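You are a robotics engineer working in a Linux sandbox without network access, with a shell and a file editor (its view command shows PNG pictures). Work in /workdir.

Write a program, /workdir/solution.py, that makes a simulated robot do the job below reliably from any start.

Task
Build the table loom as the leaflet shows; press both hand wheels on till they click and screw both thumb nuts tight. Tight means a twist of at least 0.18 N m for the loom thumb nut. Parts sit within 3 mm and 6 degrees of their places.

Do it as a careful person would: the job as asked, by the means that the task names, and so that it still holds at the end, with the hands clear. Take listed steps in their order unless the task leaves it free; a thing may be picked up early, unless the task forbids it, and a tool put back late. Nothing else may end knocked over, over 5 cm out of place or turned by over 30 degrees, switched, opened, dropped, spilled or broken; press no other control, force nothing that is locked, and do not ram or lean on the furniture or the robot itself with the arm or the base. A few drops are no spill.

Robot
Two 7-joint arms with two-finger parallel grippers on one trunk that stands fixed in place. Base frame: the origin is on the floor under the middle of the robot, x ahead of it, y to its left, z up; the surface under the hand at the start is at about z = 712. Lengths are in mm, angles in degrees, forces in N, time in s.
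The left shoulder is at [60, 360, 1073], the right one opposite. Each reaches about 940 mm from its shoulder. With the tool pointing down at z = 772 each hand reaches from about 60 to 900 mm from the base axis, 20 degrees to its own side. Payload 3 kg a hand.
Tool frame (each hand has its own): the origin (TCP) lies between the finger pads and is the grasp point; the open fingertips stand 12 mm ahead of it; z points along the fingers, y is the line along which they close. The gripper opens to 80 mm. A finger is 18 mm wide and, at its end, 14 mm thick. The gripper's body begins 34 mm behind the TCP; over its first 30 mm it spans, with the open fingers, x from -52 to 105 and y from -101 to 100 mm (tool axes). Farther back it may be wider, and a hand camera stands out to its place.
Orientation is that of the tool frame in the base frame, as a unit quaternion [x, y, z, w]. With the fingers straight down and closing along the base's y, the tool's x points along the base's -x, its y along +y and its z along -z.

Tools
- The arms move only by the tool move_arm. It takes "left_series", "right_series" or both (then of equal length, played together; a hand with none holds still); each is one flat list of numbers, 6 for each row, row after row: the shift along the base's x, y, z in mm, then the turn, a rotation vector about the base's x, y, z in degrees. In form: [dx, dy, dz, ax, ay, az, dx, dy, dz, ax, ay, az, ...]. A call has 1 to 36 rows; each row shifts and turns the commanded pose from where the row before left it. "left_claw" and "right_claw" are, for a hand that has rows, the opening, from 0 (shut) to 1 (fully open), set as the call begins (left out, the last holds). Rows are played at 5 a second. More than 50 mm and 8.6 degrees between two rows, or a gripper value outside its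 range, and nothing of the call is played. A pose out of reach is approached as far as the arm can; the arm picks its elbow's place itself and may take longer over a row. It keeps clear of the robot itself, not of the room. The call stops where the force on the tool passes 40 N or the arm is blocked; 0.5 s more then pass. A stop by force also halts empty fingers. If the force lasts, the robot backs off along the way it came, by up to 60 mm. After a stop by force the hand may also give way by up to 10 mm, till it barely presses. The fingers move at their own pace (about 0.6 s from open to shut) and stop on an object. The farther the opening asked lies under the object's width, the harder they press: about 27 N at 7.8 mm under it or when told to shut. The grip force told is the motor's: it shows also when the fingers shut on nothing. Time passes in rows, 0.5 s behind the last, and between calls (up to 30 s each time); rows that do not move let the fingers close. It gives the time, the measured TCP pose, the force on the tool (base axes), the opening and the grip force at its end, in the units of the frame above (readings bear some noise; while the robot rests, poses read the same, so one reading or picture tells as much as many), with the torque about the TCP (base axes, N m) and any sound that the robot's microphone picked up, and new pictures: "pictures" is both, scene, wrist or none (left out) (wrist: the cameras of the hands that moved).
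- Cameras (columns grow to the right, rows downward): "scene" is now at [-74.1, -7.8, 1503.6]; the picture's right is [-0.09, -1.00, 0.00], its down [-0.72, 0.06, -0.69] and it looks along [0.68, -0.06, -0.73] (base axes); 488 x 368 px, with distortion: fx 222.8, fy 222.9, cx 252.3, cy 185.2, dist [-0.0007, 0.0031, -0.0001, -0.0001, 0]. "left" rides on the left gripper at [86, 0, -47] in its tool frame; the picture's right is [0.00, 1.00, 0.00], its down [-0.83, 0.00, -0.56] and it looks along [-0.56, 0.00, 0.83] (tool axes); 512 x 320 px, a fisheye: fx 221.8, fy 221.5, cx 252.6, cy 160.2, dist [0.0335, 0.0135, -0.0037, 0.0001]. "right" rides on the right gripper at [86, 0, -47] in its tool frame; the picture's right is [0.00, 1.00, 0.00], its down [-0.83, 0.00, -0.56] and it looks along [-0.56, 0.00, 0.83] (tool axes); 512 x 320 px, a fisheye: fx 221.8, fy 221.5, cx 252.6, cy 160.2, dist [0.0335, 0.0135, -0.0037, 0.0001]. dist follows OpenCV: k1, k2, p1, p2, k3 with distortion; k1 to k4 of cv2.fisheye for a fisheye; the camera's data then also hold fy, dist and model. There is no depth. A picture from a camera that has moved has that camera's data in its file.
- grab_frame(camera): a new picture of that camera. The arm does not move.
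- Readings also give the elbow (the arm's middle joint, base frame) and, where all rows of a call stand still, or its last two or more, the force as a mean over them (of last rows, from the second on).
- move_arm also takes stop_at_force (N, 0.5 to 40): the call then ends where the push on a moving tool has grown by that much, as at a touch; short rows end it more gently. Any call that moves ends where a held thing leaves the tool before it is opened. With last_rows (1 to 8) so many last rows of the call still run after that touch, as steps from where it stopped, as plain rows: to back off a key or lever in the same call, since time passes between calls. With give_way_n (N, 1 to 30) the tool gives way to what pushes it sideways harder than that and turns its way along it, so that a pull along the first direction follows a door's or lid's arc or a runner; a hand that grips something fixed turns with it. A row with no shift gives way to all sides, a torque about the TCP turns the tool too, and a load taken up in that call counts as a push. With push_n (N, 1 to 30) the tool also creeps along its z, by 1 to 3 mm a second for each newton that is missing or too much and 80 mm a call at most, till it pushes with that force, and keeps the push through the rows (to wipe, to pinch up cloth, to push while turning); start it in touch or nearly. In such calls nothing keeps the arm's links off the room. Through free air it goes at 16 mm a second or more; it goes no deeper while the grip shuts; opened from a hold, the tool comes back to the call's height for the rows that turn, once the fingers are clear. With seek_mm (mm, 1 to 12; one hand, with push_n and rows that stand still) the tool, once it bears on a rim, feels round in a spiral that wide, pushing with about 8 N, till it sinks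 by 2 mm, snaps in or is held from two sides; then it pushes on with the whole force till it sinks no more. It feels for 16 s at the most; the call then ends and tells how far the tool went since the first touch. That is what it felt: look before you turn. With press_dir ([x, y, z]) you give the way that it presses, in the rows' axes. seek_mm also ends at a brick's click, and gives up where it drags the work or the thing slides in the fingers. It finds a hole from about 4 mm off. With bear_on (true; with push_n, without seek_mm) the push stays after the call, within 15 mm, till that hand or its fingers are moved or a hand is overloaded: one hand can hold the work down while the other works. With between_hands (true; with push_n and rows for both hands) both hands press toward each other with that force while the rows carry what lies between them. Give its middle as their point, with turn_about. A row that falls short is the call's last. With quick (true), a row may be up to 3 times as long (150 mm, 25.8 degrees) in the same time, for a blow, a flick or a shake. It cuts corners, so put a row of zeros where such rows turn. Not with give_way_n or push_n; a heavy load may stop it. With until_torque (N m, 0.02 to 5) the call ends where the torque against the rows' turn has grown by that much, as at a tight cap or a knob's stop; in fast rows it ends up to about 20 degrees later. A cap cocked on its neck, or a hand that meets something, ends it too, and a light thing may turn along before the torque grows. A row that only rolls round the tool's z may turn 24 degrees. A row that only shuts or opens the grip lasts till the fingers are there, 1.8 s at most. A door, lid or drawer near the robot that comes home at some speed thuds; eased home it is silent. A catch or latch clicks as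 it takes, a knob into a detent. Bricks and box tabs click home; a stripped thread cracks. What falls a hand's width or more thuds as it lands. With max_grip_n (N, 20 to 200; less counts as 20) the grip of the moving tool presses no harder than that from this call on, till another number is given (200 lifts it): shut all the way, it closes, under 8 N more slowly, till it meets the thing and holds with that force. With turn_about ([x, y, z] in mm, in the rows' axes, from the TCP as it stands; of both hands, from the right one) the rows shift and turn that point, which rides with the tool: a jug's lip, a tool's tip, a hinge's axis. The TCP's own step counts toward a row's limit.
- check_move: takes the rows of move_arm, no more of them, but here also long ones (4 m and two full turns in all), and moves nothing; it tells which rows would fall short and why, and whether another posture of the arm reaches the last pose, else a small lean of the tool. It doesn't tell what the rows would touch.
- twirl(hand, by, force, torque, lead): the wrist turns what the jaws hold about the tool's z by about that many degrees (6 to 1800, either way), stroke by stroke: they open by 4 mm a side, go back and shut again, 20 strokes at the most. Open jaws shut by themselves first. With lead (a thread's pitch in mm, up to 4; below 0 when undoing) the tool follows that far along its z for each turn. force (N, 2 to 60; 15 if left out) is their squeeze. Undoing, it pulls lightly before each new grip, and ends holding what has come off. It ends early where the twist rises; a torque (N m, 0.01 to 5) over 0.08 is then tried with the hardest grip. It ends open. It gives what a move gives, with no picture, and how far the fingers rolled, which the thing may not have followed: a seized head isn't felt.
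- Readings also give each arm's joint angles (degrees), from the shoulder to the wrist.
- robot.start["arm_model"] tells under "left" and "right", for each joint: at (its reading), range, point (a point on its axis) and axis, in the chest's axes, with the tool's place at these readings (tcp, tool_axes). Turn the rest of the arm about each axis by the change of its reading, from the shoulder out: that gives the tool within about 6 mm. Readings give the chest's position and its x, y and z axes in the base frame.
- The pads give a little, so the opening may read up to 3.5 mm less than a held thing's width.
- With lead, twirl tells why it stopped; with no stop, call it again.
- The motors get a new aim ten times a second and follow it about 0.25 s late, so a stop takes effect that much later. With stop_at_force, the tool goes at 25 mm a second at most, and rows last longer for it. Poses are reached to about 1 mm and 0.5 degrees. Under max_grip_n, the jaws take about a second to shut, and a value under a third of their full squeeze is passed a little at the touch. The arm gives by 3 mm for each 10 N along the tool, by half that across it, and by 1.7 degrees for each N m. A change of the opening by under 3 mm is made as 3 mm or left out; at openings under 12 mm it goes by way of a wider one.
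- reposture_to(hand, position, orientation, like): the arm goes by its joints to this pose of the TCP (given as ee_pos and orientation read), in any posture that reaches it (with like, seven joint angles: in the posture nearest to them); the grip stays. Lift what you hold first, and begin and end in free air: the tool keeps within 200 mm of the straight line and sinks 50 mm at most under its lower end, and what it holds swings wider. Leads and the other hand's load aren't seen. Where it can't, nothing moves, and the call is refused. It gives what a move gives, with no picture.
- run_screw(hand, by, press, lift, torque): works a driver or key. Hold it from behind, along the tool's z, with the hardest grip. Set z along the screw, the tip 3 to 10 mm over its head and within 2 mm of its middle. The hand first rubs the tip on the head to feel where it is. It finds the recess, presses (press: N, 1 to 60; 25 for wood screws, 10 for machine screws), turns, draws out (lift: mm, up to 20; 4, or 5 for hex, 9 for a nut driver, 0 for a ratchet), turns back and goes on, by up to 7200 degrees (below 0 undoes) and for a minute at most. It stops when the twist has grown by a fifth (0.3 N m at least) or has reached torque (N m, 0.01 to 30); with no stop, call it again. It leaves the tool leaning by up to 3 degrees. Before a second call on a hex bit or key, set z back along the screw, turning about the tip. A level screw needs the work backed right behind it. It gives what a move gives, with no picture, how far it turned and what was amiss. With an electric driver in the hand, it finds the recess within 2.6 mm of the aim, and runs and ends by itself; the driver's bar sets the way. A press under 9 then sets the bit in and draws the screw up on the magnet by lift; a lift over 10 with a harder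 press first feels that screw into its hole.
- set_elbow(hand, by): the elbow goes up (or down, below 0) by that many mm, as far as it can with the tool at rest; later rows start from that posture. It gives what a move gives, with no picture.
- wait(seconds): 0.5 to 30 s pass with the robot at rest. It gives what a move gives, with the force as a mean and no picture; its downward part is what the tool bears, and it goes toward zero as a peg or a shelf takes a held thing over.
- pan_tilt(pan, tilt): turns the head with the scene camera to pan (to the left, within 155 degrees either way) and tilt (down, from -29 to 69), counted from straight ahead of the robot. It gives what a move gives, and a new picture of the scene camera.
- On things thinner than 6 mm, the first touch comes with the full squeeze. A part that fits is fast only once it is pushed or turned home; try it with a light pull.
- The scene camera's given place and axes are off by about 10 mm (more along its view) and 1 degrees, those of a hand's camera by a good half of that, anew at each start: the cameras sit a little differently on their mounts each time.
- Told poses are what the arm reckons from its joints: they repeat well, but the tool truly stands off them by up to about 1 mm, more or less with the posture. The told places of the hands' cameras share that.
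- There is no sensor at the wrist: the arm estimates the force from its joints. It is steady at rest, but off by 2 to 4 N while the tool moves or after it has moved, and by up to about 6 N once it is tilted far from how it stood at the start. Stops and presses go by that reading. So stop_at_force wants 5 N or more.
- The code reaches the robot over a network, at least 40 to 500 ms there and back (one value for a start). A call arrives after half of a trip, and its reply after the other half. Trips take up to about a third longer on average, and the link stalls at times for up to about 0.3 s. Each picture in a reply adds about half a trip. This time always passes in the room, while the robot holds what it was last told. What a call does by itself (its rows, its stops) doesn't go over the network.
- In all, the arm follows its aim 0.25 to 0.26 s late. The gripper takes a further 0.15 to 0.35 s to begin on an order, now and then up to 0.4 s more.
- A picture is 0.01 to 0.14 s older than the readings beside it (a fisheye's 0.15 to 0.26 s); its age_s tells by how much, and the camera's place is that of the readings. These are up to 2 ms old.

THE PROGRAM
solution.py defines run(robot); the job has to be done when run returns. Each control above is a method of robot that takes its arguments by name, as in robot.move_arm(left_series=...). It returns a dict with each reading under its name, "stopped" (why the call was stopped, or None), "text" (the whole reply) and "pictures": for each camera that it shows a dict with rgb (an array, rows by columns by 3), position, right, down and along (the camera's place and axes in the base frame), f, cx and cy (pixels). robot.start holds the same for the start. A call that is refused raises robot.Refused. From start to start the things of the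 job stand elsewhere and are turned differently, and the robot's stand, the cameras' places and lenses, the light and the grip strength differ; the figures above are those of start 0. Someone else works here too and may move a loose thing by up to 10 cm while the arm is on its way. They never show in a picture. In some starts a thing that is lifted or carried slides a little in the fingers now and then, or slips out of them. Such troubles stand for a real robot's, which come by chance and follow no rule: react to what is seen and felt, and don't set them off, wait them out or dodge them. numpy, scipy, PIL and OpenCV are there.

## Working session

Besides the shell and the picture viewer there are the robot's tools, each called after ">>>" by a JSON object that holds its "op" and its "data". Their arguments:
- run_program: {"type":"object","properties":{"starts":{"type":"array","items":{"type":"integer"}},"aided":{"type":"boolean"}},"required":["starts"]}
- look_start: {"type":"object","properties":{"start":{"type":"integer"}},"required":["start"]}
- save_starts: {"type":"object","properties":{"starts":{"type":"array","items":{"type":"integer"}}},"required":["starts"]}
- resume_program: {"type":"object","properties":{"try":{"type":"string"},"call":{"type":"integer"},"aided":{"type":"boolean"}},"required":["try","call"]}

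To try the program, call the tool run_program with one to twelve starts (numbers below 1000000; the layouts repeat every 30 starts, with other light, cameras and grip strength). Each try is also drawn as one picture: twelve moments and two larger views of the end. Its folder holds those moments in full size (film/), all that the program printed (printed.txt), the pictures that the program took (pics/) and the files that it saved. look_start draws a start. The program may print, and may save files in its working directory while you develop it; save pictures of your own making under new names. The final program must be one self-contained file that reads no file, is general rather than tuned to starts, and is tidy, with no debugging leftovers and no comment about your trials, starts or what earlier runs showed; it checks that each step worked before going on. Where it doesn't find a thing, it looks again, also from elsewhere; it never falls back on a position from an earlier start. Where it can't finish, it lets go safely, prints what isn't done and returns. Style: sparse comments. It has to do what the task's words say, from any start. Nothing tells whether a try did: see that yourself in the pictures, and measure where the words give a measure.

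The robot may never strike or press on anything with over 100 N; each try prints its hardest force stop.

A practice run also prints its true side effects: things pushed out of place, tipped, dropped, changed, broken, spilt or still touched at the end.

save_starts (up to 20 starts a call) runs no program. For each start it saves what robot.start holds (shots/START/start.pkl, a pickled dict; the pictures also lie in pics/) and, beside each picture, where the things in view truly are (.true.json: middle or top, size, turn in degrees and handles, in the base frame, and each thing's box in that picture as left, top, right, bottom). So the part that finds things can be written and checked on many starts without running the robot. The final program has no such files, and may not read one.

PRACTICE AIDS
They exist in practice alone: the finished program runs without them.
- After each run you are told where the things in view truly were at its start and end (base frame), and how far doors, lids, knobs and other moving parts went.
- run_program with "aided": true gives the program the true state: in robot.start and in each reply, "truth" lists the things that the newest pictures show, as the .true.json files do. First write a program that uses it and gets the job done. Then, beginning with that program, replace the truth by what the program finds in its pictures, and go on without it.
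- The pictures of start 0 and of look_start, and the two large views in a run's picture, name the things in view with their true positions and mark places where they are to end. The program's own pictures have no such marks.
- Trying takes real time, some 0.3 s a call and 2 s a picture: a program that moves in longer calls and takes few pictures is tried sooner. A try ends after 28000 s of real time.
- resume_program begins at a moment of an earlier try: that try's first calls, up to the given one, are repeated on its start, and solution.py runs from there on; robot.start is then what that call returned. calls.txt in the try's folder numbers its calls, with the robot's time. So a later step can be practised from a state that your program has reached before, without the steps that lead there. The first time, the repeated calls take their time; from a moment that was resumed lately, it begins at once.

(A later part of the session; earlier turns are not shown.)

```bash
cd /workdir && cat src/d_view.py src/e_fit.py; cat src/c_arm.py; cat dev/ld.py dev/t44.py dev/t42.py
```

```text
# ---------------------------------------------------------------- pictures

# Each colour: its tints, how far they stray, and its least and most brightness, with the mat as the standard.
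MAT_TINTS = np.array([0.37, -0.02, 4.0])
PALETTE = {
    "green": (0.36, -0.05, 0.10, 0.10, 0, 9),
    "wood": (-0.26, -0.37, 0.11, 0.12, 0, 9),
    "dark": (0.0, -0.01, 0.09, 0.08, 0, 4.5),
    "white": (-0.02, -0.04, 0.09, 0.08, 4.5, 9),
    "cream": (-0.06, -0.17, 0.06, 0.06, 4.3, 9),
    "blue": (0.5, 0.5, 0.18, 0.14, 0, 9),
    "yellow": (-0.21, -1.45, 0.10, 0.25, 0, 9),
    "brass": (-0.23, -0.88, 0.11, 0.18, 0, 9),
    "red": (-0.95, -0.16, 0.2, 0.12, 0, 9),
    "purple": (-0.55, 0.5, 0.22, 0.2, 0, 9),
    "maroon": (-0.4, -0.06, 0.15, 0.08, 0, 4.3),
}
COLOURS = {"mat": ("green",), "key": ("dark",), "nut": ("brass", "yellow"), "wheel": ("red",),
           "blue heddle": ("blue",), "yellow heddle": ("brass", "yellow"), "beam": ("cream", "wood"),
           "shuttle": ("wood", "purple", "cream"), "bar": ("wood", "maroon")}


class View:
    """A picture with its camera. `offset` corrects the camera's told place on its mount, `cast` its colours."""

    def __init__(self, picture, offset=np.eye(4), cast=np.zeros(3), fingers=()):
        self.image, self.cast, self.masks = np.array(picture["rgb"], np.float32), cast, {}
        self.told = shift(picture["position"])
        self.told[:3, :3] = Rotation.from_matrix(np.array([picture[k] for k in ("right", "down", "along")]).T).as_matrix()
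        self.pose = self.told @ offset
        self.focal = np.array([picture["f"], picture.get("fy", picture["f"])])
        self.centre = np.array([picture["cx"], picture["cy"]]) - 0.5
        self.fisheye = np.r_[picture["dist"][::-1], 1] if "fisheye" in str(picture.get("model")) else None
        self.fingers = list(fingers)

    @property
    def eye(self):
        return self.pose[:3, 3]

    def project(self, points):
        q = (points - self.eye) @ self.pose[:3, :3]
        r = np.hypot(q[..., 0], q[..., 1]) + 1e-9
        t = np.arctan2(r, q[..., 2])
        d = np.tan(np.minimum(t, 1.4)) if self.fisheye is None else t * np.polyval(self.fisheye, np.minimum(t * t, 2.5))
        return q[..., :2] * (d / r)[..., None] * self.focal + self.centre

    def frames(self, pixels, rim=3):
        inside = ((pixels > rim) & (pixels < np.array(self.image.shape[1::-1]) - 1 - rim)).all(-1)
        return inside if self.fisheye is None else inside & (norm(pixels - self.centre) < 250 - rim)

    def mask(self, *colours):
        """For each pixel, how likely it is of one of these colours."""
        if colours not in self.masks:
            u, v, w = np.moveaxis(tints(self.image) - self.cast.astype(np.float32), 2, 0)
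            odds = {name: (1 + ((u - u0) / du) ** 2 / 6 + ((v - v0) / dv) ** 2 / 6
                           + 8 * (w - np.clip(w, low, high)) ** 2) ** -5 / (du * dv) ** 0.5
                    for name, (u0, v0, du, dv, low, high) in PALETTE.items()}
            self.masks[colours] = sum(odds[name] for name in colours) / sum(odds.values())
        return self.masks[colours]

    def rays(self):
        """For each pixel of a hand's camera the way that it looks."""
        rows, columns = np.indices(self.image.shape[:2])
        q, t = (np.dstack([columns, rows]) - self.centre) / self.focal, np.linspace(0, 1.5, 200)
        t = np.interp(norm(q), t * np.polyval(self.fisheye, t * t), t)[..., None]
        return np.dstack([unit(q) * np.sin(t), np.cos(t)]) @ self.pose[:3, :3].T

    def paint(self, things):
        """For each pixel roughly how far away the nearest of the things is, and which one it is."""
        picture = np.full(self.image.shape[:2] + (2,), (FAR, -1), np.float32)
        pieces = [(apply(t.pose, p), k) for k, t in enumerate(things) for p in t.shape.skins]
        for distance, piece, k in sorted(((norm(p - self.eye).min(), p, k) for p, k in pieces), key=lambda a: -a[0]):
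            piece = piece[(piece - self.eye) @ self.pose[:3, 2] > 0]
            if len(piece) > 2:
                outline = cv2.convexHull((8 * self.project(piece)).astype(np.int32))
                cv2.fillConvexPoly(picture, outline, (distance, k), shift=3)
        return picture[..., 0].copy(), picture[..., 1].astype(int)

    def sees(self, points, things):
        """The pixels of a lattice of points, and which of the points are in plain sight."""
        pixels = self.project(points)
        front = sample(cv2.erode(self.paint(things + self.fingers)[0], np.ones((5, 5))), pixels, cv2.INTER_NEAREST)
        return pixels, self.frames(pixels) & (norm(points - self.eye) < front)


FAR = 1e4


def sample(image, pixels, how=cv2.INTER_LINEAR):
    return cv2.remap(image, pixels.astype(np.float32), None, how, borderMode=cv2.BORDER_REPLICATE)


def tints(image):
    """Per pixel the logarithms of green over red, of blue over green and of brightness."""
    r, g, b = np.moveaxis(np.log(cv2.GaussianBlur(image, (0, 0), 0.8) + 4), 2, 0)
    return np.dstack([g - r, b - g, (r + g + b) / 3])


def colour_cast(views):
    t = np.vstack([tints(view.image)[::3, ::3].reshape(-1, 3) for view in views])
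    green = (t[:, 0] > 0.18) & (t[:, 0] - t[:, 1] > 0.25) & (t[:, 1] > -0.3) & (t[:, 2] > 2.5)
    return np.median(t[green], 0) - MAT_TINTS


def lattice(xs, ys, z):
    return np.stack(np.broadcast_arrays(xs[:, None], ys[None, :], z), -1).astype(float)


def find_mat(views, table_z):
    """The kit's rough frame from the green mat with the brown base on it, and how well that fits (0 to 1)."""
    cell = 6.0
    floor = lattice(np.arange(-200, 1500, cell), np.arange(-1100, 1100, cell), table_z + MAT_Z - TABLE_Z)
    green, brown = np.zeros((2,) + floor.shape[:2], bool)
    for view in views:
        pixels = view.project(floor)
        u, v, _ = np.moveaxis(sample(tints(view.image), pixels), 2, 0)
        green |= view.frames(pixels) & (u > 0.2) & (u - v > 0.2) & (v > -0.35)
        brown |= view.frames(pixels) & (u < -0.1)
    evidence = np.where(green, 1, -1.0 * brown).astype(np.float32)
    around = np.arange(-480, 481, cell)
    best = []
    for yaw in range(-60, 61, 2):
        x, y, _ = np.moveaxis(apply(turn(Z, -yaw), lattice(around, around, 0)), 2, 0)
        out = np.maximum(np.maximum(MAT_X[0] - x, x - MAT_X[1]), np.abs(y) - MAT_Y[1])
        pattern = np.where((out < 0) & ((np.abs(x) > 75) | (np.abs(y) > 125)), 1, -1.0 * (out < 40)).astype(np.float32)
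        score = cv2.matchTemplate(evidence, pattern, cv2.TM_CCORR) / np.abs(pattern).sum()
        i, j = np.array(np.unravel_index(score.argmax(), score.shape)) + len(around) // 2
        best.append((score.max(), yaw, i, j))
    score, yaw, i, j = max(best)
    return shift(floor[i, j] - MAT_Z * Z) @ turn(Z, yaw), score


EYE = np.array([86.0, 0.0, -47.0])
GAZE = 28.0


def facing(target, yaw, tilt, distance):
    """The tool pose whose camera sees the target clear of the fingers, `tilt` off the vertical."""
    T = tool(target, yaw, tilt - GAZE)
    return T @ shift(-EYE - distance * apply(turn(Y, -GAZE), Z))

# ---------------------------------------------------------------- fitting shapes to pictures

def fingers(pose, width):
    return [Thing("finger", pose @ turn(Z, a) @ shift(0, width / 2, 0), FINGER) for a in (0, 180)]


class Edges:
    """The points on the edges of some things that show in a view."""

    def __init__(self, view, things, others, most=900):
        rows = []
        for k, thing in enumerate(things):
            s = thing.shape
            sight = unit(apply(inv(thing.pose), view.eye) - s.point)
            a, b = (sight * s.n1).sum(1), (sight * s.n2).sum(1)
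            i = np.nonzero((a * b < 0) | (s.sharp & (np.minimum(a, b) > 0.12)))[0]
            R = thing.pose[:3, :3].T
            rows.append(np.c_[apply(thing.pose, s.point[i]), s.tangent[i] @ R * s.pitch, (s.n1 + s.n2)[i] @ R,
                              (a * b)[i] < 0, np.full(len(i), k)])
        rows = np.vstack(rows)
        pixel = view.project(rows[:, :3])
        length = norm(view.project(rows[:, :3] + rows[:, 3:6]) - pixel) * view.frames(pixel)
        spacing = max(2.0, length.sum() / most)
        rows = rows[np.diff(np.cumsum(np.r_[0, length]) // spacing) > 0]
        for group, grow in ((things, -0.15), (others, -0.15), (view.fingers, 1.5)):
            for thing in group:
                rows = rows[~thing.hides(view.eye, rows[:, :3], grow)]
        self.view, self.kinds, self.owner = view, [t.kind for t in things], rows[:, 10].astype(int)
        self.point = rows[:, :3]
        sight = unit(self.point - view.eye)
        out = unit(np.cross(sight, rows[:, 3:6]))
        out *= np.sign((out * rows[:, 6:9]).sum(1))[:, None]
        self.rim = rows[:, 9] > 0
        for k, thing in enumerate(things):
            i = self.rim & (self.owner == k)
            self.rim[i] = ~thing.hides(view.eye, (self.point + out + 2 * thing.shape.radius * sight)[i], 0)
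        self.pixel = view.project(self.point)
        slopes = np.stack([view.project(self.point + 0.1 * e) - self.pixel for e in np.eye(3)], 2) * 10
        self.along = unit((slopes @ rows[:, 3:6, None])[..., 0])
        across = self.along[:, ::-1] * (1, -1)
        self.across = across * np.where((across * (slopes @ out[..., None])[..., 0]).sum(1) < 0, -1, 1)[:, None]
        self.rate = (self.across[:, None] @ slopes)[:, 0]

    def jacobian(self, frame):
        """How far each point goes outward in the picture for a small move in the given frame."""
        rate = self.rate @ frame[:3, :3]
        return np.c_[rate, np.radians(np.cross(apply(inv(frame), self.point), rate))]

    def profiles(self, offsets, exact=False):
        """At each offset outward of each point: how strong an edge is there, and how much the own colour ends."""
        if not len(self.point):
            return np.zeros((2, 0, len(offsets)))
        pace = offsets[1] - offsets[0]
        pixels = self.pixel[:, None] + offsets[:, None] * self.across[:, None]
        colours = sum(sample(self.view.image, pixels + t * self.along[:, None], cv2.INTER_CUBIC) for t in (-1.1, 0, 1.1))
        shades = np.maximum(colours / 3, 0) + 18
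        # Logarithms treat light and shade alike, but shift an edge toward its darker side.
        shades = shades ** 1.6 / (1.5 * (shades ** 1.6).mean(1, keepdims=True)) if exact else np.log(shades)
        strength = norm(gaussian_filter1d(shades, 0.7 / pace, axis=1, order=1, mode="nearest")) / pace
        own = np.zeros(strength.shape)
        for k in np.unique(self.owner):
            mask = self.view.mask(*COLOURS.get(self.kinds[k], ("wood",)))
            own[self.owner == k] = sample(mask, pixels[self.owner == k])
        ends = -gaussian_filter1d(own, 1.8 / pace, axis=1, order=1, mode="nearest") * 2.5 * 1.8 / pace
        return strength, ends * self.rim[:, None]


DICE = np.random.default_rng(0).standard_normal((1500, 6))
DICE[0] = 0
FAINT, SWELL, WEIGHT = 0.09, 0.4, 0.5


def rough_move(edges, frame, spread, tries):
    """The move within the spread that lays the edges best onto the pictures, and its score."""
    J = np.vstack([e.jacobian(frame) for e in edges]) * spread
    reach = int(np.clip(2.5 * np.percentile(norm(J), 90) + 4, 6, 40))
    strength, ends = np.concatenate([e.profiles(np.arange(-reach, reach + 1.0)) for e in edges], 1)
    merit = gaussian_filter1d(strength ** 2 / (strength ** 2 + FAINT ** 2), 0.7, axis=1) * 0.5 + ends
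    merit[:, [0, -1]] = 0
    best, rows = np.zeros(6), np.arange(len(J))[:, None]
    for scale, count in ((1.1, tries), (0.45, tries // 3), (0.2, tries // 4), (0.08, tries // 4)):
        moves = best + scale * DICE[:count] * (np.array(spread) > 0)
        score = merit[rows, np.clip(J @ moves.T + reach + 0.5, 0, 2 * reach).astype(int)].mean(0)
        score -= 0.003 * (moves ** 2).sum(1)
        best = moves[score.argmax()]
    return best * spread, score.max()


class Fit:
    """Moves things as one body, by about `spread` in the axes of `frame`, so that their edges match the views."""

    def __init__(self, views, things, others, frame, spread, tries=400, rounds=(3.0, 2.0, 1.5)):
        spread = np.array(spread, float)
        self.step, self.support, self.count, self.information = np.zeros(6), 0.0, 0, np.zeros((6, 6))
        self.frame, self.score = frame, 0.0
        middles = np.array([t.middle for t in things])
        girth = max(t.shape.radius for t in things) + 2 * spread[:3].max()
        screens = [[t for t in others if t.hides(view.eye, middles, girth).any()] for view in views]
        for reach in (None,) * (tries > 0) + rounds:
            moved = [t.at(self.move @ t.pose) for t in things]
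            edges = [Edges(view, moved, screen) for view, screen in zip(views, screens)]
            self.count = sum(len(e.point) for e in edges)
            if self.count < 12:
                self.support = self.score = 0.0
                return
            if reach is None:
                self.step, self.score = rough_move(edges, frame, spread, tries)
            else:
                self.refine(edges, spread, reach)

    @property
    def move(self):
        return self.frame @ small(self.step) @ inv(self.frame)

    def refine(self, edges, spread, reach):
        offsets = np.arange(-7, 7.1, 0.5)
        J = np.vstack([e.jacobian(self.frame @ shift(self.step[:3])) for e in edges])
        strength, ends = np.concatenate([e.profiles(offsets, True) for e in edges], 1)
        a, b, c = strength[:, :-2], strength[:, 1:-1], strength[:, 2:]
        place = offsets[1:-1] + 0.25 * (c - a) / np.maximum(2 * b - a - c, 1e-9)
        merit = (b > a) * (b >= c) * b ** 2 / (b ** 2 + FAINT ** 2) * np.maximum(0.5 + ends[:, 1:-1], 0.1)
        # A seventh unknown lets all outlines swell a little, so that blur is not taken for nearness.
        J = np.c_[J, np.concatenate([e.rim for e in edges])]
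        prior, change = 1 / np.r_[spread ** 2 + 1e-8, SWELL ** 2], np.zeros(7)
        for width in np.linspace(reach / 2, reach / 3, 4):
            miss = np.clip(place - (J @ change)[:, None], -9, 9)
            pull = WEIGHT * merit * np.exp(-0.5 * (miss / width) ** 2)
            information = (J.T * pull.sum(1)) @ J
            change += np.linalg.solve(information + np.diag(prior),
                                      J.T @ (pull * miss).sum(1) - prior * (np.r_[self.step, 0] + change))
        self.step, self.information = self.step + change[:6], information[:6, :6] / WEIGHT
        self.support = float((merit * np.exp(-0.5 * (miss / 0.8) ** 2)).max(1).mean())


def calibrate(views, things, kit):
    """The camera's offset on its mount and the kit's frame, from views of things that lie in that frame."""
    offset = np.eye(4)
    slack = np.diag(np.square([0.5, 0.5, 0.5, 0.1, 0.1, 0.1]))
    for spread, tries in (((11, 11, 8, 0.6, 0.6, 1.2), 1500), ((3, 3, 3, 0.4, 0.4, 0.4), 400), ((2, 2, 2, 1, 1, 1), 0)):
        seen = []
        for view in views:
            view.pose = view.told @ offset
            fit = Fit([view], [t.at(kit @ t.pose) for t in things], [], shift(view.eye), spread, tries)
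< truncated lines 286-336 >
...        K = np.cross(np.eye(3), axis)
            R = R @ (np.eye(3) + np.sin(a)[:, None, None] * K + (1 - np.cos(a))[:, None, None] * (K @ K))
            p = points[-1] - R @ point
        tcp = R @ self.tip[:3, 3] + p
        points, axes = np.stack(points, 1), np.stack(axes, 1)
        return R @ self.tip[:3, :3], tcp, points, axes

    def split(self, T):
        """Tool poses as their lean from the vertical, their yaw within the wrist's travel, and the wrist's roll."""
        z = T[..., :3, 2]
        lean = unit(np.cross(-Z, z)) * np.arccos(np.clip(-z[..., 2:], -1, 1))
        bearing = heading(T[..., :3, 3] - self.point[0])
        roll = self.sense * (bearing - heading(Rotation.from_rotvec(-lean).apply(-T[..., :3, 0])))
        middle = (self.low[6] + self.high[6]) / 2
        roll = (roll - middle + 180) % 360 - 180 + middle
        return np.degrees(lean), bearing - self.sense * roll, roll

    def eased(self, T):
        """The pose with no more lean than its distance calls for."""
        out = (T[:3, 3] - self.point[0]) * (1, 1, 0)
        lean = turn(unit(np.cross(-Z, out)), np.clip((norm(out) - 760) / 4, 0, 40))
        return shift(T[:3, 3]) @ lean @ turn(Z, self.split(T)[1]) @ DOWN

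    def solve(self, poses):
        """Joint angles for each pose, and how many degrees they keep from any limit (below 0: out of reach)."""
        poses = np.array(poses)
        q = np.tile([0.0, 30, 0, 105, 0, 45, 0], (len(poses), 1))
        q[:, 0], q[:, 6] = self.sense * heading(poses[:, :3, 3] - self.point[0]), self.split(poses)[2]
        rest = q.copy()
        for k in range(24):
            R, p, points, axes = self.forward(q)
            J = np.concatenate([np.cross(axes, p[:, None] - points) / 300, axes], 2).transpose(0, 2, 1)
            miss = np.c_[(poses[:, :3, 3] - p) / 300,
                         Rotation.from_matrix(poses[:, :3, :3] @ R.transpose(0, 2, 1)).as_rotvec()]
            ease = 0.5 * (np.clip(q, self.low + 18, self.high - 18) - q) + (rest - q) * [0, 0, .08, 0, .08, 0, 0]
            ease = np.radians(ease)[..., None] * (k < 17)
            Jt = J.transpose(0, 2, 1)
            dq = np.degrees(ease + Jt @ np.linalg.solve(J @ Jt + 0.002 * np.eye(6), miss[..., None] - J @ ease))[..., 0]
            q = np.clip(q + dq / np.maximum(1, np.abs(dq).max(1, keepdims=True) / 20), self.low, self.high)
            q[:, 3] = np.maximum(q[:, 3], STRAIGHT_ELBOW)
        room = np.minimum(q - self.low, self.high - q)
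        room[:, 3] = np.minimum(room[:, 3], (q[:, 3] - STRAIGHT_ELBOW) / 2)
        return q, np.where(norm(miss) < 0.005, room.min(1), -1.0)

    def balls(self, poses):
        """For each pose, balls (middle and radius) that cover the forearm and the hand."""
        _, _, points, axes = self.forward(self.solve(poses)[0])
        wrist, along, across = points[:, 4], axes[:, 4], axes[:, 5]
        balls = [(wrist + d * along, 60) for d in range(0, 351, 70)]
        balls += [(wrist + d * along + s * across, 50) for d in (0, 80, 160) for s in (-60, 60)]
        balls += [((poses @ (x, y, z, 1))[:, :3], r) for x, y, z, r in
                  [(0, 0, -130, 55), (0, 0, -190, 55), (0, 0, -250, 55), (0, -70, -70, 40), (0, 0, -70, 40),
                   (0, 70, -70, 40), (85, 0, -65, 25), (0, 0, -10, 25)]]
        return np.stack([np.c_[middle, np.full(len(poses), r)] for middle, r in balls], 1)


STRAIGHT_ELBOW = 27.0
TOUCH = 8.0


class Arm:
    def __init__(self, link, name):
        self.link, self.name = link, name
        chest = shift(link.state["chest position"])
        chest[:3, :3] = np.array(link.state["chest axes"]).T
        self.chain = Chain(link.state["arm_model"][name], chest)
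        self.aim = self.pose
        self.side = np.sign(self.chain.point[0, 1])
        self.home = tool(self.chain.point[0] + (510, 270 * self.side, -90))
        self.offset, self.cast = np.eye(4), np.zeros(3)
        self.load = self.hold = self.first_hold = self.gripped = None
        self.slid = self.cramped = False

    def reading(self, key):
        return np.array(self.link.state[f"{self.name}_{key}"], float)

    @property
    def pose(self):
        T = shift(self.reading("ee_pos"))
        T[:3, :3] = Rotation.from_quat(self.reading("orientation")).as_matrix()
        return T

    @property
    def width(self):
        return float(self.reading("width"))

    @property
    def force(self):
        return self.reading("wrist_force")

    @property
    def torque(self):
        return self.reading("ft_torque")[2]

    def play(self, poses, opening=None, **options):
        """Leads the aim through the poses; gives why it stopped, if it did."""
        if opening is not None:
            options[f"{self.name}_claw"] = float(np.clip(opening / 80, 0, 1))
        for k in range(0, len(poses), 36):
            leg = poses[k:k + 36]
            rows = [step(a, b) for a, b in zip([self.aim] + leg, leg)]
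            options[f"{self.name}_series"] = [round(float(v), 4) for v in np.ravel(rows)]
            reply = self.link.call("move_arm", **options)
            self.aim = leg[-1]
            if reply["stopped"] or "out of reach" in reply["text"]:
                self.aim = self.pose
                return reply["stopped"]
        return None

    def line(self, A, B, pace=45.0):
        (lean_a, yaw_a, _), (lean_b, yaw_b, _) = self.chain.split(A), self.chain.split(B)
        sweep = norm(lean_b - lean_a) + abs(yaw_b - yaw_a)
        n = max(1, int(np.ceil(max(norm(B[:3, 3] - A[:3, 3]) / pace, sweep / 8.4))))
        return [shift(A[:3, 3] + t * (B - A)[:3, 3]) @ turn(lean_a + t * (lean_b - lean_a))
                @ turn(Z, yaw_a + t * (yaw_b - yaw_a)) @ DOWN for t in np.arange(1, n + 1) / n]

    def go(self, *goals, pace=45.0, rest=0, **options):
        poses = [T for A, B in zip((self.aim,) + goals, goals) for T in self.line(A, B, pace)]
        return self.play(poses + poses[-1:] * rest, **options)

    def feel(self, goal, pace=4.0, force=TOUCH):
        """Goes straight to the goal, but stops at a touch; gives whether it did."""
        start, way = self.aim, step(self.aim, goal)
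        stopped = self.go(goal, pace=pace, stop_at_force=force)
        if stopped and "on the row's line" in self.link.state["text"]:
            self.aim = stepped(start, way * (step(start, self.pose)[:3] @ way[:3]) / (way[:3] @ way[:3] + 1e-9))
        return bool(stopped)

    def misses(self, goal):
        miss = step(self.pose, goal)
        return norm(miss[:3]) > 5 or norm(miss[3:]) > 3

    def snap(self):
        picture = self.link.call("grab_frame", camera=self.name)["pictures"][self.name]
        return View(picture, self.offset, self.cast, fingers(self.pose, self.width))

    def grip(self, opening, **options):
        self.play([self.aim], opening, **options)
        return self.width


class Link:
    """The robot, with its newest readings."""

    def __init__(self, robot):
        self.robot = robot
        self.state, self.clicks = dict(robot.start), 0

    def call(self, control, **arguments):
        try:
            reply = getattr(self.robot, control)(**arguments)
        except self.robot.Refused as refusal:
            raise Trouble(f"the robot refused {control}: {refusal}")
        self.state.update(reply)
        self.clicks += bool(re.search("heard:.*(snap|click)", reply.get("text", "")))
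        return reply

import os,glob,pickle,time,sys; os.chdir('/workdir')
for f in sorted(glob.glob('src/*.py'))+['dev/am.py']: exec(compile(open(f).read(),f,'exec'))
np.set_printoptions(precision=2,suppress=True,linewidth=170)
def save(n,im): cv2.imwrite(n,np.ascontiguousarray(im[...,::-1]))
def tile(ims,cols):
    w=max(i.shape[1] for i in ims);h=max(i.shape[0] for i in ims); r=(len(ims)+cols-1)//cols
    o=np.zeros((h*r,w*cols,3),np.uint8)
    for k,i in enumerate(ims): o[(k//cols)*h:(k//cols)*h+i.shape[0],(k%cols)*w:(k%cols)*w+i.shape[1]]=i
    return o
def spose(s):
    st=s['state']; n=s['cam']; T=shift(st[n+'_ee_pos']); T[:3,:3]=Rotation.from_quat(st[n+'_orientation']).as_matrix(); return T
def mkview(s,offset=np.eye(4),cast=np.zeros(3)): return View(s,offset,cast,fingers(spose(s),s['state'][s['cam']+'_width']))
def draw(v,things,others=(),sc=2,gamma=.75,most=4000):
    im=cv2.resize((255*(v.image/255.)**gamma).astype(np.uint8),None,fx=sc,fy=sc,interpolation=cv2.INTER_CUBIC)
    if things:
        e=Edges(v,things,others,most)
        for u,r in zip((e.pixel+.5)*sc,e.rim):
            if sc>2: cv2.circle(im,(int(u[0]),int(u[1])),1,(0,255,0) if r else (255,0,255),-1)
            else: im[int(u[1]),int(u[0])]=(0,255,0) if r else (255,0,255)
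    return im
def crop(v,things,others=(),sc=4,r=45,c=None):
    im=draw(v,things,others,sc); u=(v.project(things[0].middle if c is None else c)+.5)*sc
    return cv2.getRectSubPix(im,(2*r*sc,2*r*sc),(round(float(u[0]))-.5,round(float(u[1]))-.5))[::-1,::-1]
I=np.eye(4)
def kitthings(K): return [t.at(K@t.pose) for t in [Thing('mat',I,MAT),Thing('base',I,BASE)]+[Thing('holder',I,h) for h in HOLDERS]+[Thing(k,T) for k,T in NESTS]]
def survey14(n):
    d=f'runs/014_start{n}'; cal=pickle.load(open('dev/cal14.pkl','rb')); S=pickle.load(open(d+'/shots.pkl','rb')); V=[]
    for h in('left','right'):
        v=[mkview(s,cal[d,h][0]) for s in S if s['cam']==h]; c=colour_cast(v)
        for x in v: x.cast=c
        V+=v
    tr=list({(t['name'],tuple(t['centre'])):t for s in S[1:] for t in s['truth']}.values())
    return V,stepped(cal[d,'left'][1],step(cal[d,'left'][1],cal[d,'right'][1])/2),tr
N14=(0,1,2,3,4,5,9,13,15,18,20,25)
class FakeRobot:
    def __init__(s,n): s.start=pickle.load(open(f'shots/{n}/start.pkl','rb'))
def mkarms(n=0):
    L=Link(FakeRobot(n)); return [Arm(L,'left'),Arm(L,'right')]
def desc(m,th,sc):
    if not m: return 'NONE'
    A=th.pose@m.reach; B=sc.kit@m.goal@m.hold; c=m.arm.chain
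    return '%s c%.1f w%d o%d pick(l%d y%d m%d) put(l%d y%d m%d) hold%s %s'%(m.arm.name[0],m.cost,m.width,m.opening,leaning(A),c.split(A)[1],c.solve([A])[1][0],leaning(B),c.split(B)[1],c.solve([B])[1][0],m.hold[:3,3].round(),m.seat or ('stage',m.goal[:3,3].round().tolist(),round(angle(m.goal[:3,2],Z))))
import json
class Run:
    def __init__(s,d):
        s.d='runs/'+d; s.S={x['n']:x for x in pickle.load(open(s.d+'/snaps.pkl','rb'))[0]}; s.start=int(d.split('start')[1])
        P=sorted(glob.glob(s.d+'/pics/*.png'),key=lambda f:int(os.path.basename(f).split('_')[0])); P=[p for p in P if 'scene' not in p and not os.path.basename(p).startswith('000')]
        s.P=dict(zip(sorted(s.S),P[len(P)-len(s.S):]))
    def view(s,n):
        x=s.S[n]; p=json.load(open(s.P[n][:-3]+'json')); p['rgb']=cv2.imread(s.P[n])[...,::-1]
        o,c,l,h,T,w=x['state']['arms'][x['arm']=='right']; v=View(p,o,c,fingers(T,w)); v.n=n; v.tool=T; v.width=w; v.arm=x['arm']; return v
    def scene(s,n):
        S=s.S[n]['state']; sc=Scene(S['kit'],mkarms(s.start%30)); sc.parts=[]
        for k,p,su,h in S['parts']: t=Thing(k,p); t.sure=su; t.handled=h; sc.parts.append(t)
        sc.room=[Thing(k,p,Shape(pc,500 if k=='table' else 50)) for k,p,pc in S['room']]
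        for x,(i,d,p) in zip(sc.seats,S['seats']): x.part=None if i is None else sc.parts[i]; x.done=d; x.pose=p
        for a,(o,c,l,h,T,w) in zip(sc.arms,S['arms']):
            a.offset=o; a.cast=c; a.load=None if l is None else sc.parts[l]; a.hold=h; a.aim=T
            if a.load: a.load.pose=T@inv(h)
        sc.arm=sc.arms[s.S[n]['arm']=='right']; return sc
def truekit(n): return shift(715,-110-{4:100,13:100,21:100,23:50}.get(n%30,0),732)
def survey20(d):
    R=Run(d); N=sorted(R.S); n1=N[16]; S=R.S[n1]['state']; V=[]
    for n in N[:16]:
        x=R.S[n]; p=json.load(open(R.P[n][:-3]+'json')); p['rgb']=cv2.imread(R.P[n])[...,::-1]
        k=x['arm']=='right'; o,c=S['arms'][k][:2]; T,w=x['state']['arms'][k][4:]; v=View(p,o,c,fingers(T,w)); v.n=n; V.append(v)
    return V,S['kit'],R
exec(open('/workdir/dev/ld.py').read())
def cases(pat):
    for d in sorted(glob.glob('runs/'+pat),key=lambda s:int(s.split('start')[1])):
        L=open(d+'/log.txt').read().split('\n'); seen=set()
        for i,l in enumerate(L):
            w=l.split()
            if len(w)>3 and w[2]=='search' and '[' in l:
                kind=l.split('search ')[1].split('[')[0]; kind=kind[:len(kind)//2].strip()
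                j=next((k for k in range(i+1,len(L)) if '=====' in L[k] or (L[k].split()[2:3] in (['inspect'],['carry'],['straighten']))),len(L)-2)
                stage=[x for x in L[:i] if '=====' in x][-1].split('=====')[1].split('cpu')[0]
                if stage in seen: continue
                seen.add(stage); yield d[5:],kind,int(w[0]),int(L[j].split()[0])
def terr(th,tr):
    nm={'wheel':'hand wheel'}.get(th.kind,th.kind); T=[t for t in tr if nm in t['name']]
    if not T: return 999,None
    t=min(T,key=lambda t:norm(t['centre']-th.middle)); return norm(th.middle-t['centre']),t
if __name__=='__main__':
    last=None
    for d,kind,a,b in cases(sys.argv[1]):
        if len(sys.argv)>2 and not re.search(sys.argv[2],kind): continue
        if d!=last:
            V0,K,R=survey20(d); s0=R.scene(sorted(R.S)[16]); looks=Looks(V0,s0); last=d
        N=[n for n in sorted(R.S) if a<n<=b][:4]
        if len(N)<2: continue
        V=[R.view(n) for n in N]; sc=R.scene(N[-1]); tr=[t for n in N for t in R.S[n]['truth']]; t0=time.time()
        looks.scene=sc; F=looks.sightings(kind,V); t1=time.time(); F+=[t.at(t.pose@turn(Z,180)) for t in F if kind=="beam"]
        H=sorted([home_in(V[-3:],t,sc.screens()) for t in F],key=lambda f:-f[0])
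        if kind in RESTS and F:
            H=sorted(identify(kind,F[0].middle,V[-3:],sc.kit,sc.screens()),key=lambda f:-f[0])[:1]; t2=time.time(); H+=sorted(tumbled(kind,F[0].middle,V[-3:],sc.kit,sc.screens()),key=lambda f:-f[0])[:2]
            print('   ',[(round(m,2),round(angle(t.pose[:3,2],Z))) for m,t in H],'%.1fs'%(time.time()-t2))
        if not H: print(d,kind,N,'nothing'); continue
        e,t=terr(H[0][1],tr)
        print(d,kind,N,'%.1fs %.1fs'%(t1-t0,time.time()-t1),'rough',' '.join('%d'%terr(t,tr)[0] for t in F[:8]),'| fine',' '.join('%.2f/%d'%(m,terr(t,tr)[0]) for m,t in H[:3]),'| true',t and ((t['centre']-sc.kit[:3,3]).astype(int).tolist(),t['tilt']),flush=True)
import glob,re,collections,sys
for d in sorted(glob.glob('/workdir/runs/%s_start*'%sys.argv[1]),key=lambda s:int(s.split('start')[1])):
    L=open(d+'/log.txt').read().split('\n')
    for i,l in enumerate(L):
        if '!! SKIP' in l:
            seat=l.split('SKIP ')[1]; j=max(k for k in range(i) if ('===== ' in L[k] and seat not in L[k]) or k==0)
            seg=L[j:i]; tr=collections.Counter(x.split('TROUBLE ')[1][:28] for x in seg if 'TROUBLE' in x)
            dr=[x.split()[0]+x.split('DROP')[1] for x in seg if 'DROP' in x]; ins=[x.split()[0]+' '+x.split('-> ')[1] for x in seg if 'inspect ->' in x]
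            print(d.split('/')[-1],seat,l.split()[0],dr,dict(tr),ins[-1:] )
```

```bash
cd /workdir && ls runs | sed 's/_start.*//' | sort | uniq -c | tail -15; grep -h "watch" runs/03[2-8]*/log.txt | grep key | cut -c1-170 | head -70
```

```text
      1 025
      6 026
     12 027
      1 028
      1 029
      1 030
      1 031
     12 032
      1 033
     12 034
      1 035
     12 036
      1 037
     12 038
     12 039
 514 1044.4   watch claw w 33.6 F [1.2 -2.5 0.7] key[60, 99, 50] t0
 680 1209.4   watch claw w 34.5 F [-1.4 -1.8 1.1] side[-61, -1, 57] t0 beam[-9, -100, 30] t90 key[-61, -100, 51] t0
 446  763.0   watch claw w 34.4 F [0.4 1.1 -0.1] key[60, 103, 54] t20
 458  802.6   watch claw w 34.4 F [1.8 0.6 -0.6] key[60, 99, 49] t0
 471  797.8   watch claw w 33.6 F [-0.8 0.1 -0.3] key[60, -103, 54] t21
 547 1018.6   watch claw w 34.5 F [0.9 -2.0 -0.8] key[60, 99, 55] t19
 552 1028.6   watch claw w 34.5 F [-0.5 -1.2 -0.2] key[60, 102, 50] t0
 647 1265.0   watch claw w 34.5 F [1.4 -0.4 2.1] key[59, 100, 49] t0
 574 1112.1   watch claw w 33.6 F [-0.3 0.7 -1.3] key[62, 99, 50] t0 bar[2, 0, 106] t0
 627 1251.9   watch claw w 33.6 F [0.8 0.3 -1.3] beam[-10, -100, 29] t90 key[59, -103, 58] t71 key[59, 101, 50] t0
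 666 1291.4   watch claw w 33.7 F [0.5 -0.3 1.0] key[59, 100, 50] t0
 697 1454.2   watch claw w 33.6 F [-0.5 -0.4 0.6] key[59, 100, 50] t0
 628 1228.1   watch claw w 33.5 F [-1.7 -0.3 -1.8] blue[-1, 16, 58] t0 key[59, -103, 54] t17
 579 1246.0   watch claw w 33.7 F [-1.5 0.3 2.1] key[59, 101, 51] t0
 724 1522.7   watch claw w 34.5 F [1.0 0.3 0.9] side[61, 0, 57] t1 beam[-10, -101, 30] t91 key[55, -95, 51] t54 bar[2, 1, 108] t1
 804 1614.5   watch claw w 33.6 F [-0.2 0.1 0.8] key[61, 99, 50] t0
 808 1627.9   watch claw w 33.6 F [1.3 1.4 0.5] key[156, 144, -8] t180 key[61, 99, 50] t0
 812 1641.9   watch claw w 33.6 F [0.7 1.4 2.2] key[156, 144, -8] t180 key[62, 99, 50] t0
 816 1654.9   watch claw w 33.6 F [1.3 -1.2 1.0] key[156, 144, -8] t180 key[62, 99, 50] t0
 820 1668.8   watch claw w 33.6 F [1.7 1.4 1.3] key[156, 144, -8] t180 key[62, 100, 50] t0
 824 1683.0   watch claw w 33.6 F [0.7 -0.7 1.6] key[156, 144, -8] t180 key[62, 100, 50] t0
 828 1696.9   watch claw w 33.6 F [0.2 0.4 -0.5] rod[3, 61, 41] t90 key[156, 144, -8] t180 key[62, 99, 50] t0
 832 1710.1   watch claw w 33.6 F [0.4 -0.4 0.9] key[156, 144, -8] t180 key[62, 99, 50] t0
 836 1724.8   watch claw w 33.6 F [2.2 0.1 0.4] key[156, 144, -8] t180 key[62, 99, 50] t0
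 840 1739.8   watch claw w 33.6 F [0.9 -1.5 1.8] key[156, 144, -8] t180 key[62, 99, 50] t0
 844 1753.6   watch claw w 33.6 F [0.3 -0.3 0.4] key[156, 144, -8] t180 key[62, 99, 50] t0
 862 1776.5   watch claw w 34.3 F [-1.0 0.4 1.5] key[156, 144, -8] t180 key[62, 99, 50] t0
 867 1785.7   watch claw w 33.6 F [0.9 0.5 2.0] key[156, 144, -8] t180 key[62, 99, 50] t0
 661 1140.3   watch claw w 33.9 F [-2.2 -0.5 1.6] key[-27, 257, -2] t0
 665 1155.9   watch claw w 33.9 F [-2.4 -0.7 1.1] key[-60, 100, 50] t0 key[-27, 257, -2] t0
 669 1169.6   watch claw w 33.7 F [-2.7 -0.5 1.9] key[-60, 100, 50] t0 key[-27, 257, -2] t0
 673 1184.8   watch claw w 33.9 F [-2.4 -0.3 1.4] key[-60, 100, 50] t0 key[-27, 257, -2] t0
 677 1198.6   watch claw w 33.7 F [-1.5 -1.3 2.8] key[-60, 100, 50] t0 key[-27, 257, -2] t0
 681 1211.1   watch claw w 33.7 F [-2.9 -0.5 0.8] key[-60, 100, 50] t0 key[-27, 257, -2] t0
 685 1223.6   watch claw w 33.7 F [-3.1 -0.2 -0.2] key[-60, 100, 50] t0 key[-27, 257, -2] t0
 689 1237.7   watch claw w 33.7 F [-2.2 -1.6 1.8] key[-60, 100, 50] t0 key[-27, 257, -2] t0
 693 1251.7   watch claw w 33.7 F [-1.1 -1.1 0.3] blue[-1, 17, 58] t0 key[-60, 100, 50] t0 key[-27, 257, -2] t0
 697 1265.9   watch claw w 33.7 F [-1.3 -0.5 1.3] key[-60, 100, 50] t0 key[-27, 257, -2] t0
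 701 1282.7   watch claw w 33.7 F [-1.2 -1.6 0.5] key[-60, 100, 50] t0 key[-27, 257, -2] t0
 719 1306.0   watch claw w 34.5 F [-2.0 0.3 1.2] key[-60, 100, 50] t0 key[-27, 257, -2] t0
 724 1315.2   watch claw w 34.5 F [-1.1 0.2 0.9] key[-60, 100, 50] t0 key[-27, 257, -2] t0
```

```bash
cd /workdir && cat dev/t38.py; cat S; for r in 032 034 036 039; do for d in runs/${r}_start*; do echo -n "$(basename $d):$(grep -c Setback $d/printed.txt):$(grep -c 'Not done' $d/printed.txt) "; done; echo; done
```

```text
import glob,re,sys
for f in sorted(glob.glob('runs/0*_start*/log.txt')):
    if int(f[5:8])<20 or int(f[5:8]) in (22,25,26,28,29,30,31,35): continue
    L=open(f).read().split('\n'); t0=None
    for i,l in enumerate(L):
        m=re.search(r'^\s*(\d+)\s+(\S+)\s+grasp ([a-z ]+)\[(.*?)\]',l)
        if m: kind=m[3]; p0=m[4]; t0=None
        m=re.search(r'^\s*(\d+)\s+(\S+)\s+(put|set_down) ',l)
        if m and t0 is None: t0=float(m[2]); n0=int(m[1])
        if 'left the tool' in l:
            n,t=l.split()[:2]; s=[x for x in L[i:i+12] if ' search ' in x][:1]; d=[x for x in L[i:i+90] if 'inspect ->' in x and kind in x][:1]
            f2=lambda s:[round(float(x)) for x in s.split()]
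            print(f[5:8],f[14:-8],kind,'dt',None if t0 is None else (round(float(t)-t0,1),int(n)-n0),f2(p0)[:2],'->',f2(re.search(r'\[(.*?)\]',s[0])[1]) if s else '', '=>',*( [f2(x) for x in re.findall(r'\[(.*?)\]',d[0])[:2]] if d else []))
#!/bin/bash
# S run-prefix : notable events
for d in /workdir/runs/$1*; do echo "== $(basename $d) $(tail -1 $d/log.txt | tr -s ' ')"; grep -E '!!|SLID|jiggle|search|straighten|reposture|left the|Traceback' $d/log.txt | sed 's/^ *\([0-9]*\) *[0-9.]* */\1 /; s/-0\.0\b/0/g; s/\([ []\)0\.0\b/\10/g; s/move_arm //' | cut -c1-${W:-150} | head -${N:-12}; done
032_start150:10:1 032_start153:0:0 032_start154:1:0 032_start157:3:0 032_start160:1:0 032_start165:1:0 032_start169:2:0 032_start170:1:0 032_start171:3:0 032_start172:2:0 032_start173:1:0 032_start174:2:0 
034_start175:0:0 034_start176:2:0 034_start177:2:0 034_start178:0:0 034_start179:0:0 034_start181:1:0 034_start182:2:0 034_start185:22:1 034_start186:2:0 034_start188:17:0 034_start189:1:0 034_start194:3:0 
036_start200:20:1 036_start201:3:0 036_start202:20:1 036_start203:24:1 036_start204:5:0 036_start205:1:0 036_start206:0:0 036_start207:8:0 036_start208:2:0 036_start209:0:0 036_start210:0:0 036_start211:0:0 
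039_start212:0:0 039_start213:5:0 039_start214:0:0 039_start215:22:1 039_start216:20:1 039_start217:0:0 039_start218:9:0 039_start219:0:0 039_start220:5:0 039_start221:24:1 039_start222:1:0 039_start223:0:0 
```

```bash
cd /workdir && cat runs/039_start*/printed.txt | grep Setback | sed 's/: the force.*//' | sort | uniq -c | sort -rn | head -30; echo; cat runs/039_start221/printed.txt | cut -c1-120 | uniq -c | head -20;  echo; cat runs/039_start216/printed.txt | cut -c1-120 | uniq -c | head -30
```

```text
     23 Setback: no way to take the key.
     22 Setback: the key is not as last seen.
     13 Setback: a key can't be found.
      7 Setback: lost the key.
      6 Setback: no way to take the rod.
      3 Setback: the rod does not go in.
      3 Setback: the key does not sit right.
      2 Setback: lost the side.
      2 Setback: lost the rod.
      1 Setback: the yellow heddle does not go in.
      1 Setback: the side does not go in.
      1 Setback: the right hand did not get through: out of reach.
      1 Setback: the key does not go in.
      1 Setback: lost the nut.

      1 Setback: lost the key.
      2 Setback: no way to take the key.
      1 Setback: lost the key.
     20 Setback: no way to take the key.
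      1 Not done: far left key, left wheel, right wheel, left rod, right rod, blue heddle, yellow heddle, bar, far nut, near nut

      1 The far nut bears about 0.39 N m after 5.97 turns.
      1 The near nut bears about 0.32 N m after 6.01 turns.
      2 Setback: the key does not sit right.
      1 Setback: the key does not go in.
      2 Setback: lost the key.
      1 Setback: no way to take the key.
      1 Setback: lost the key.
     13 Setback: a key can't be found.
      1 Not done: far right key.
```

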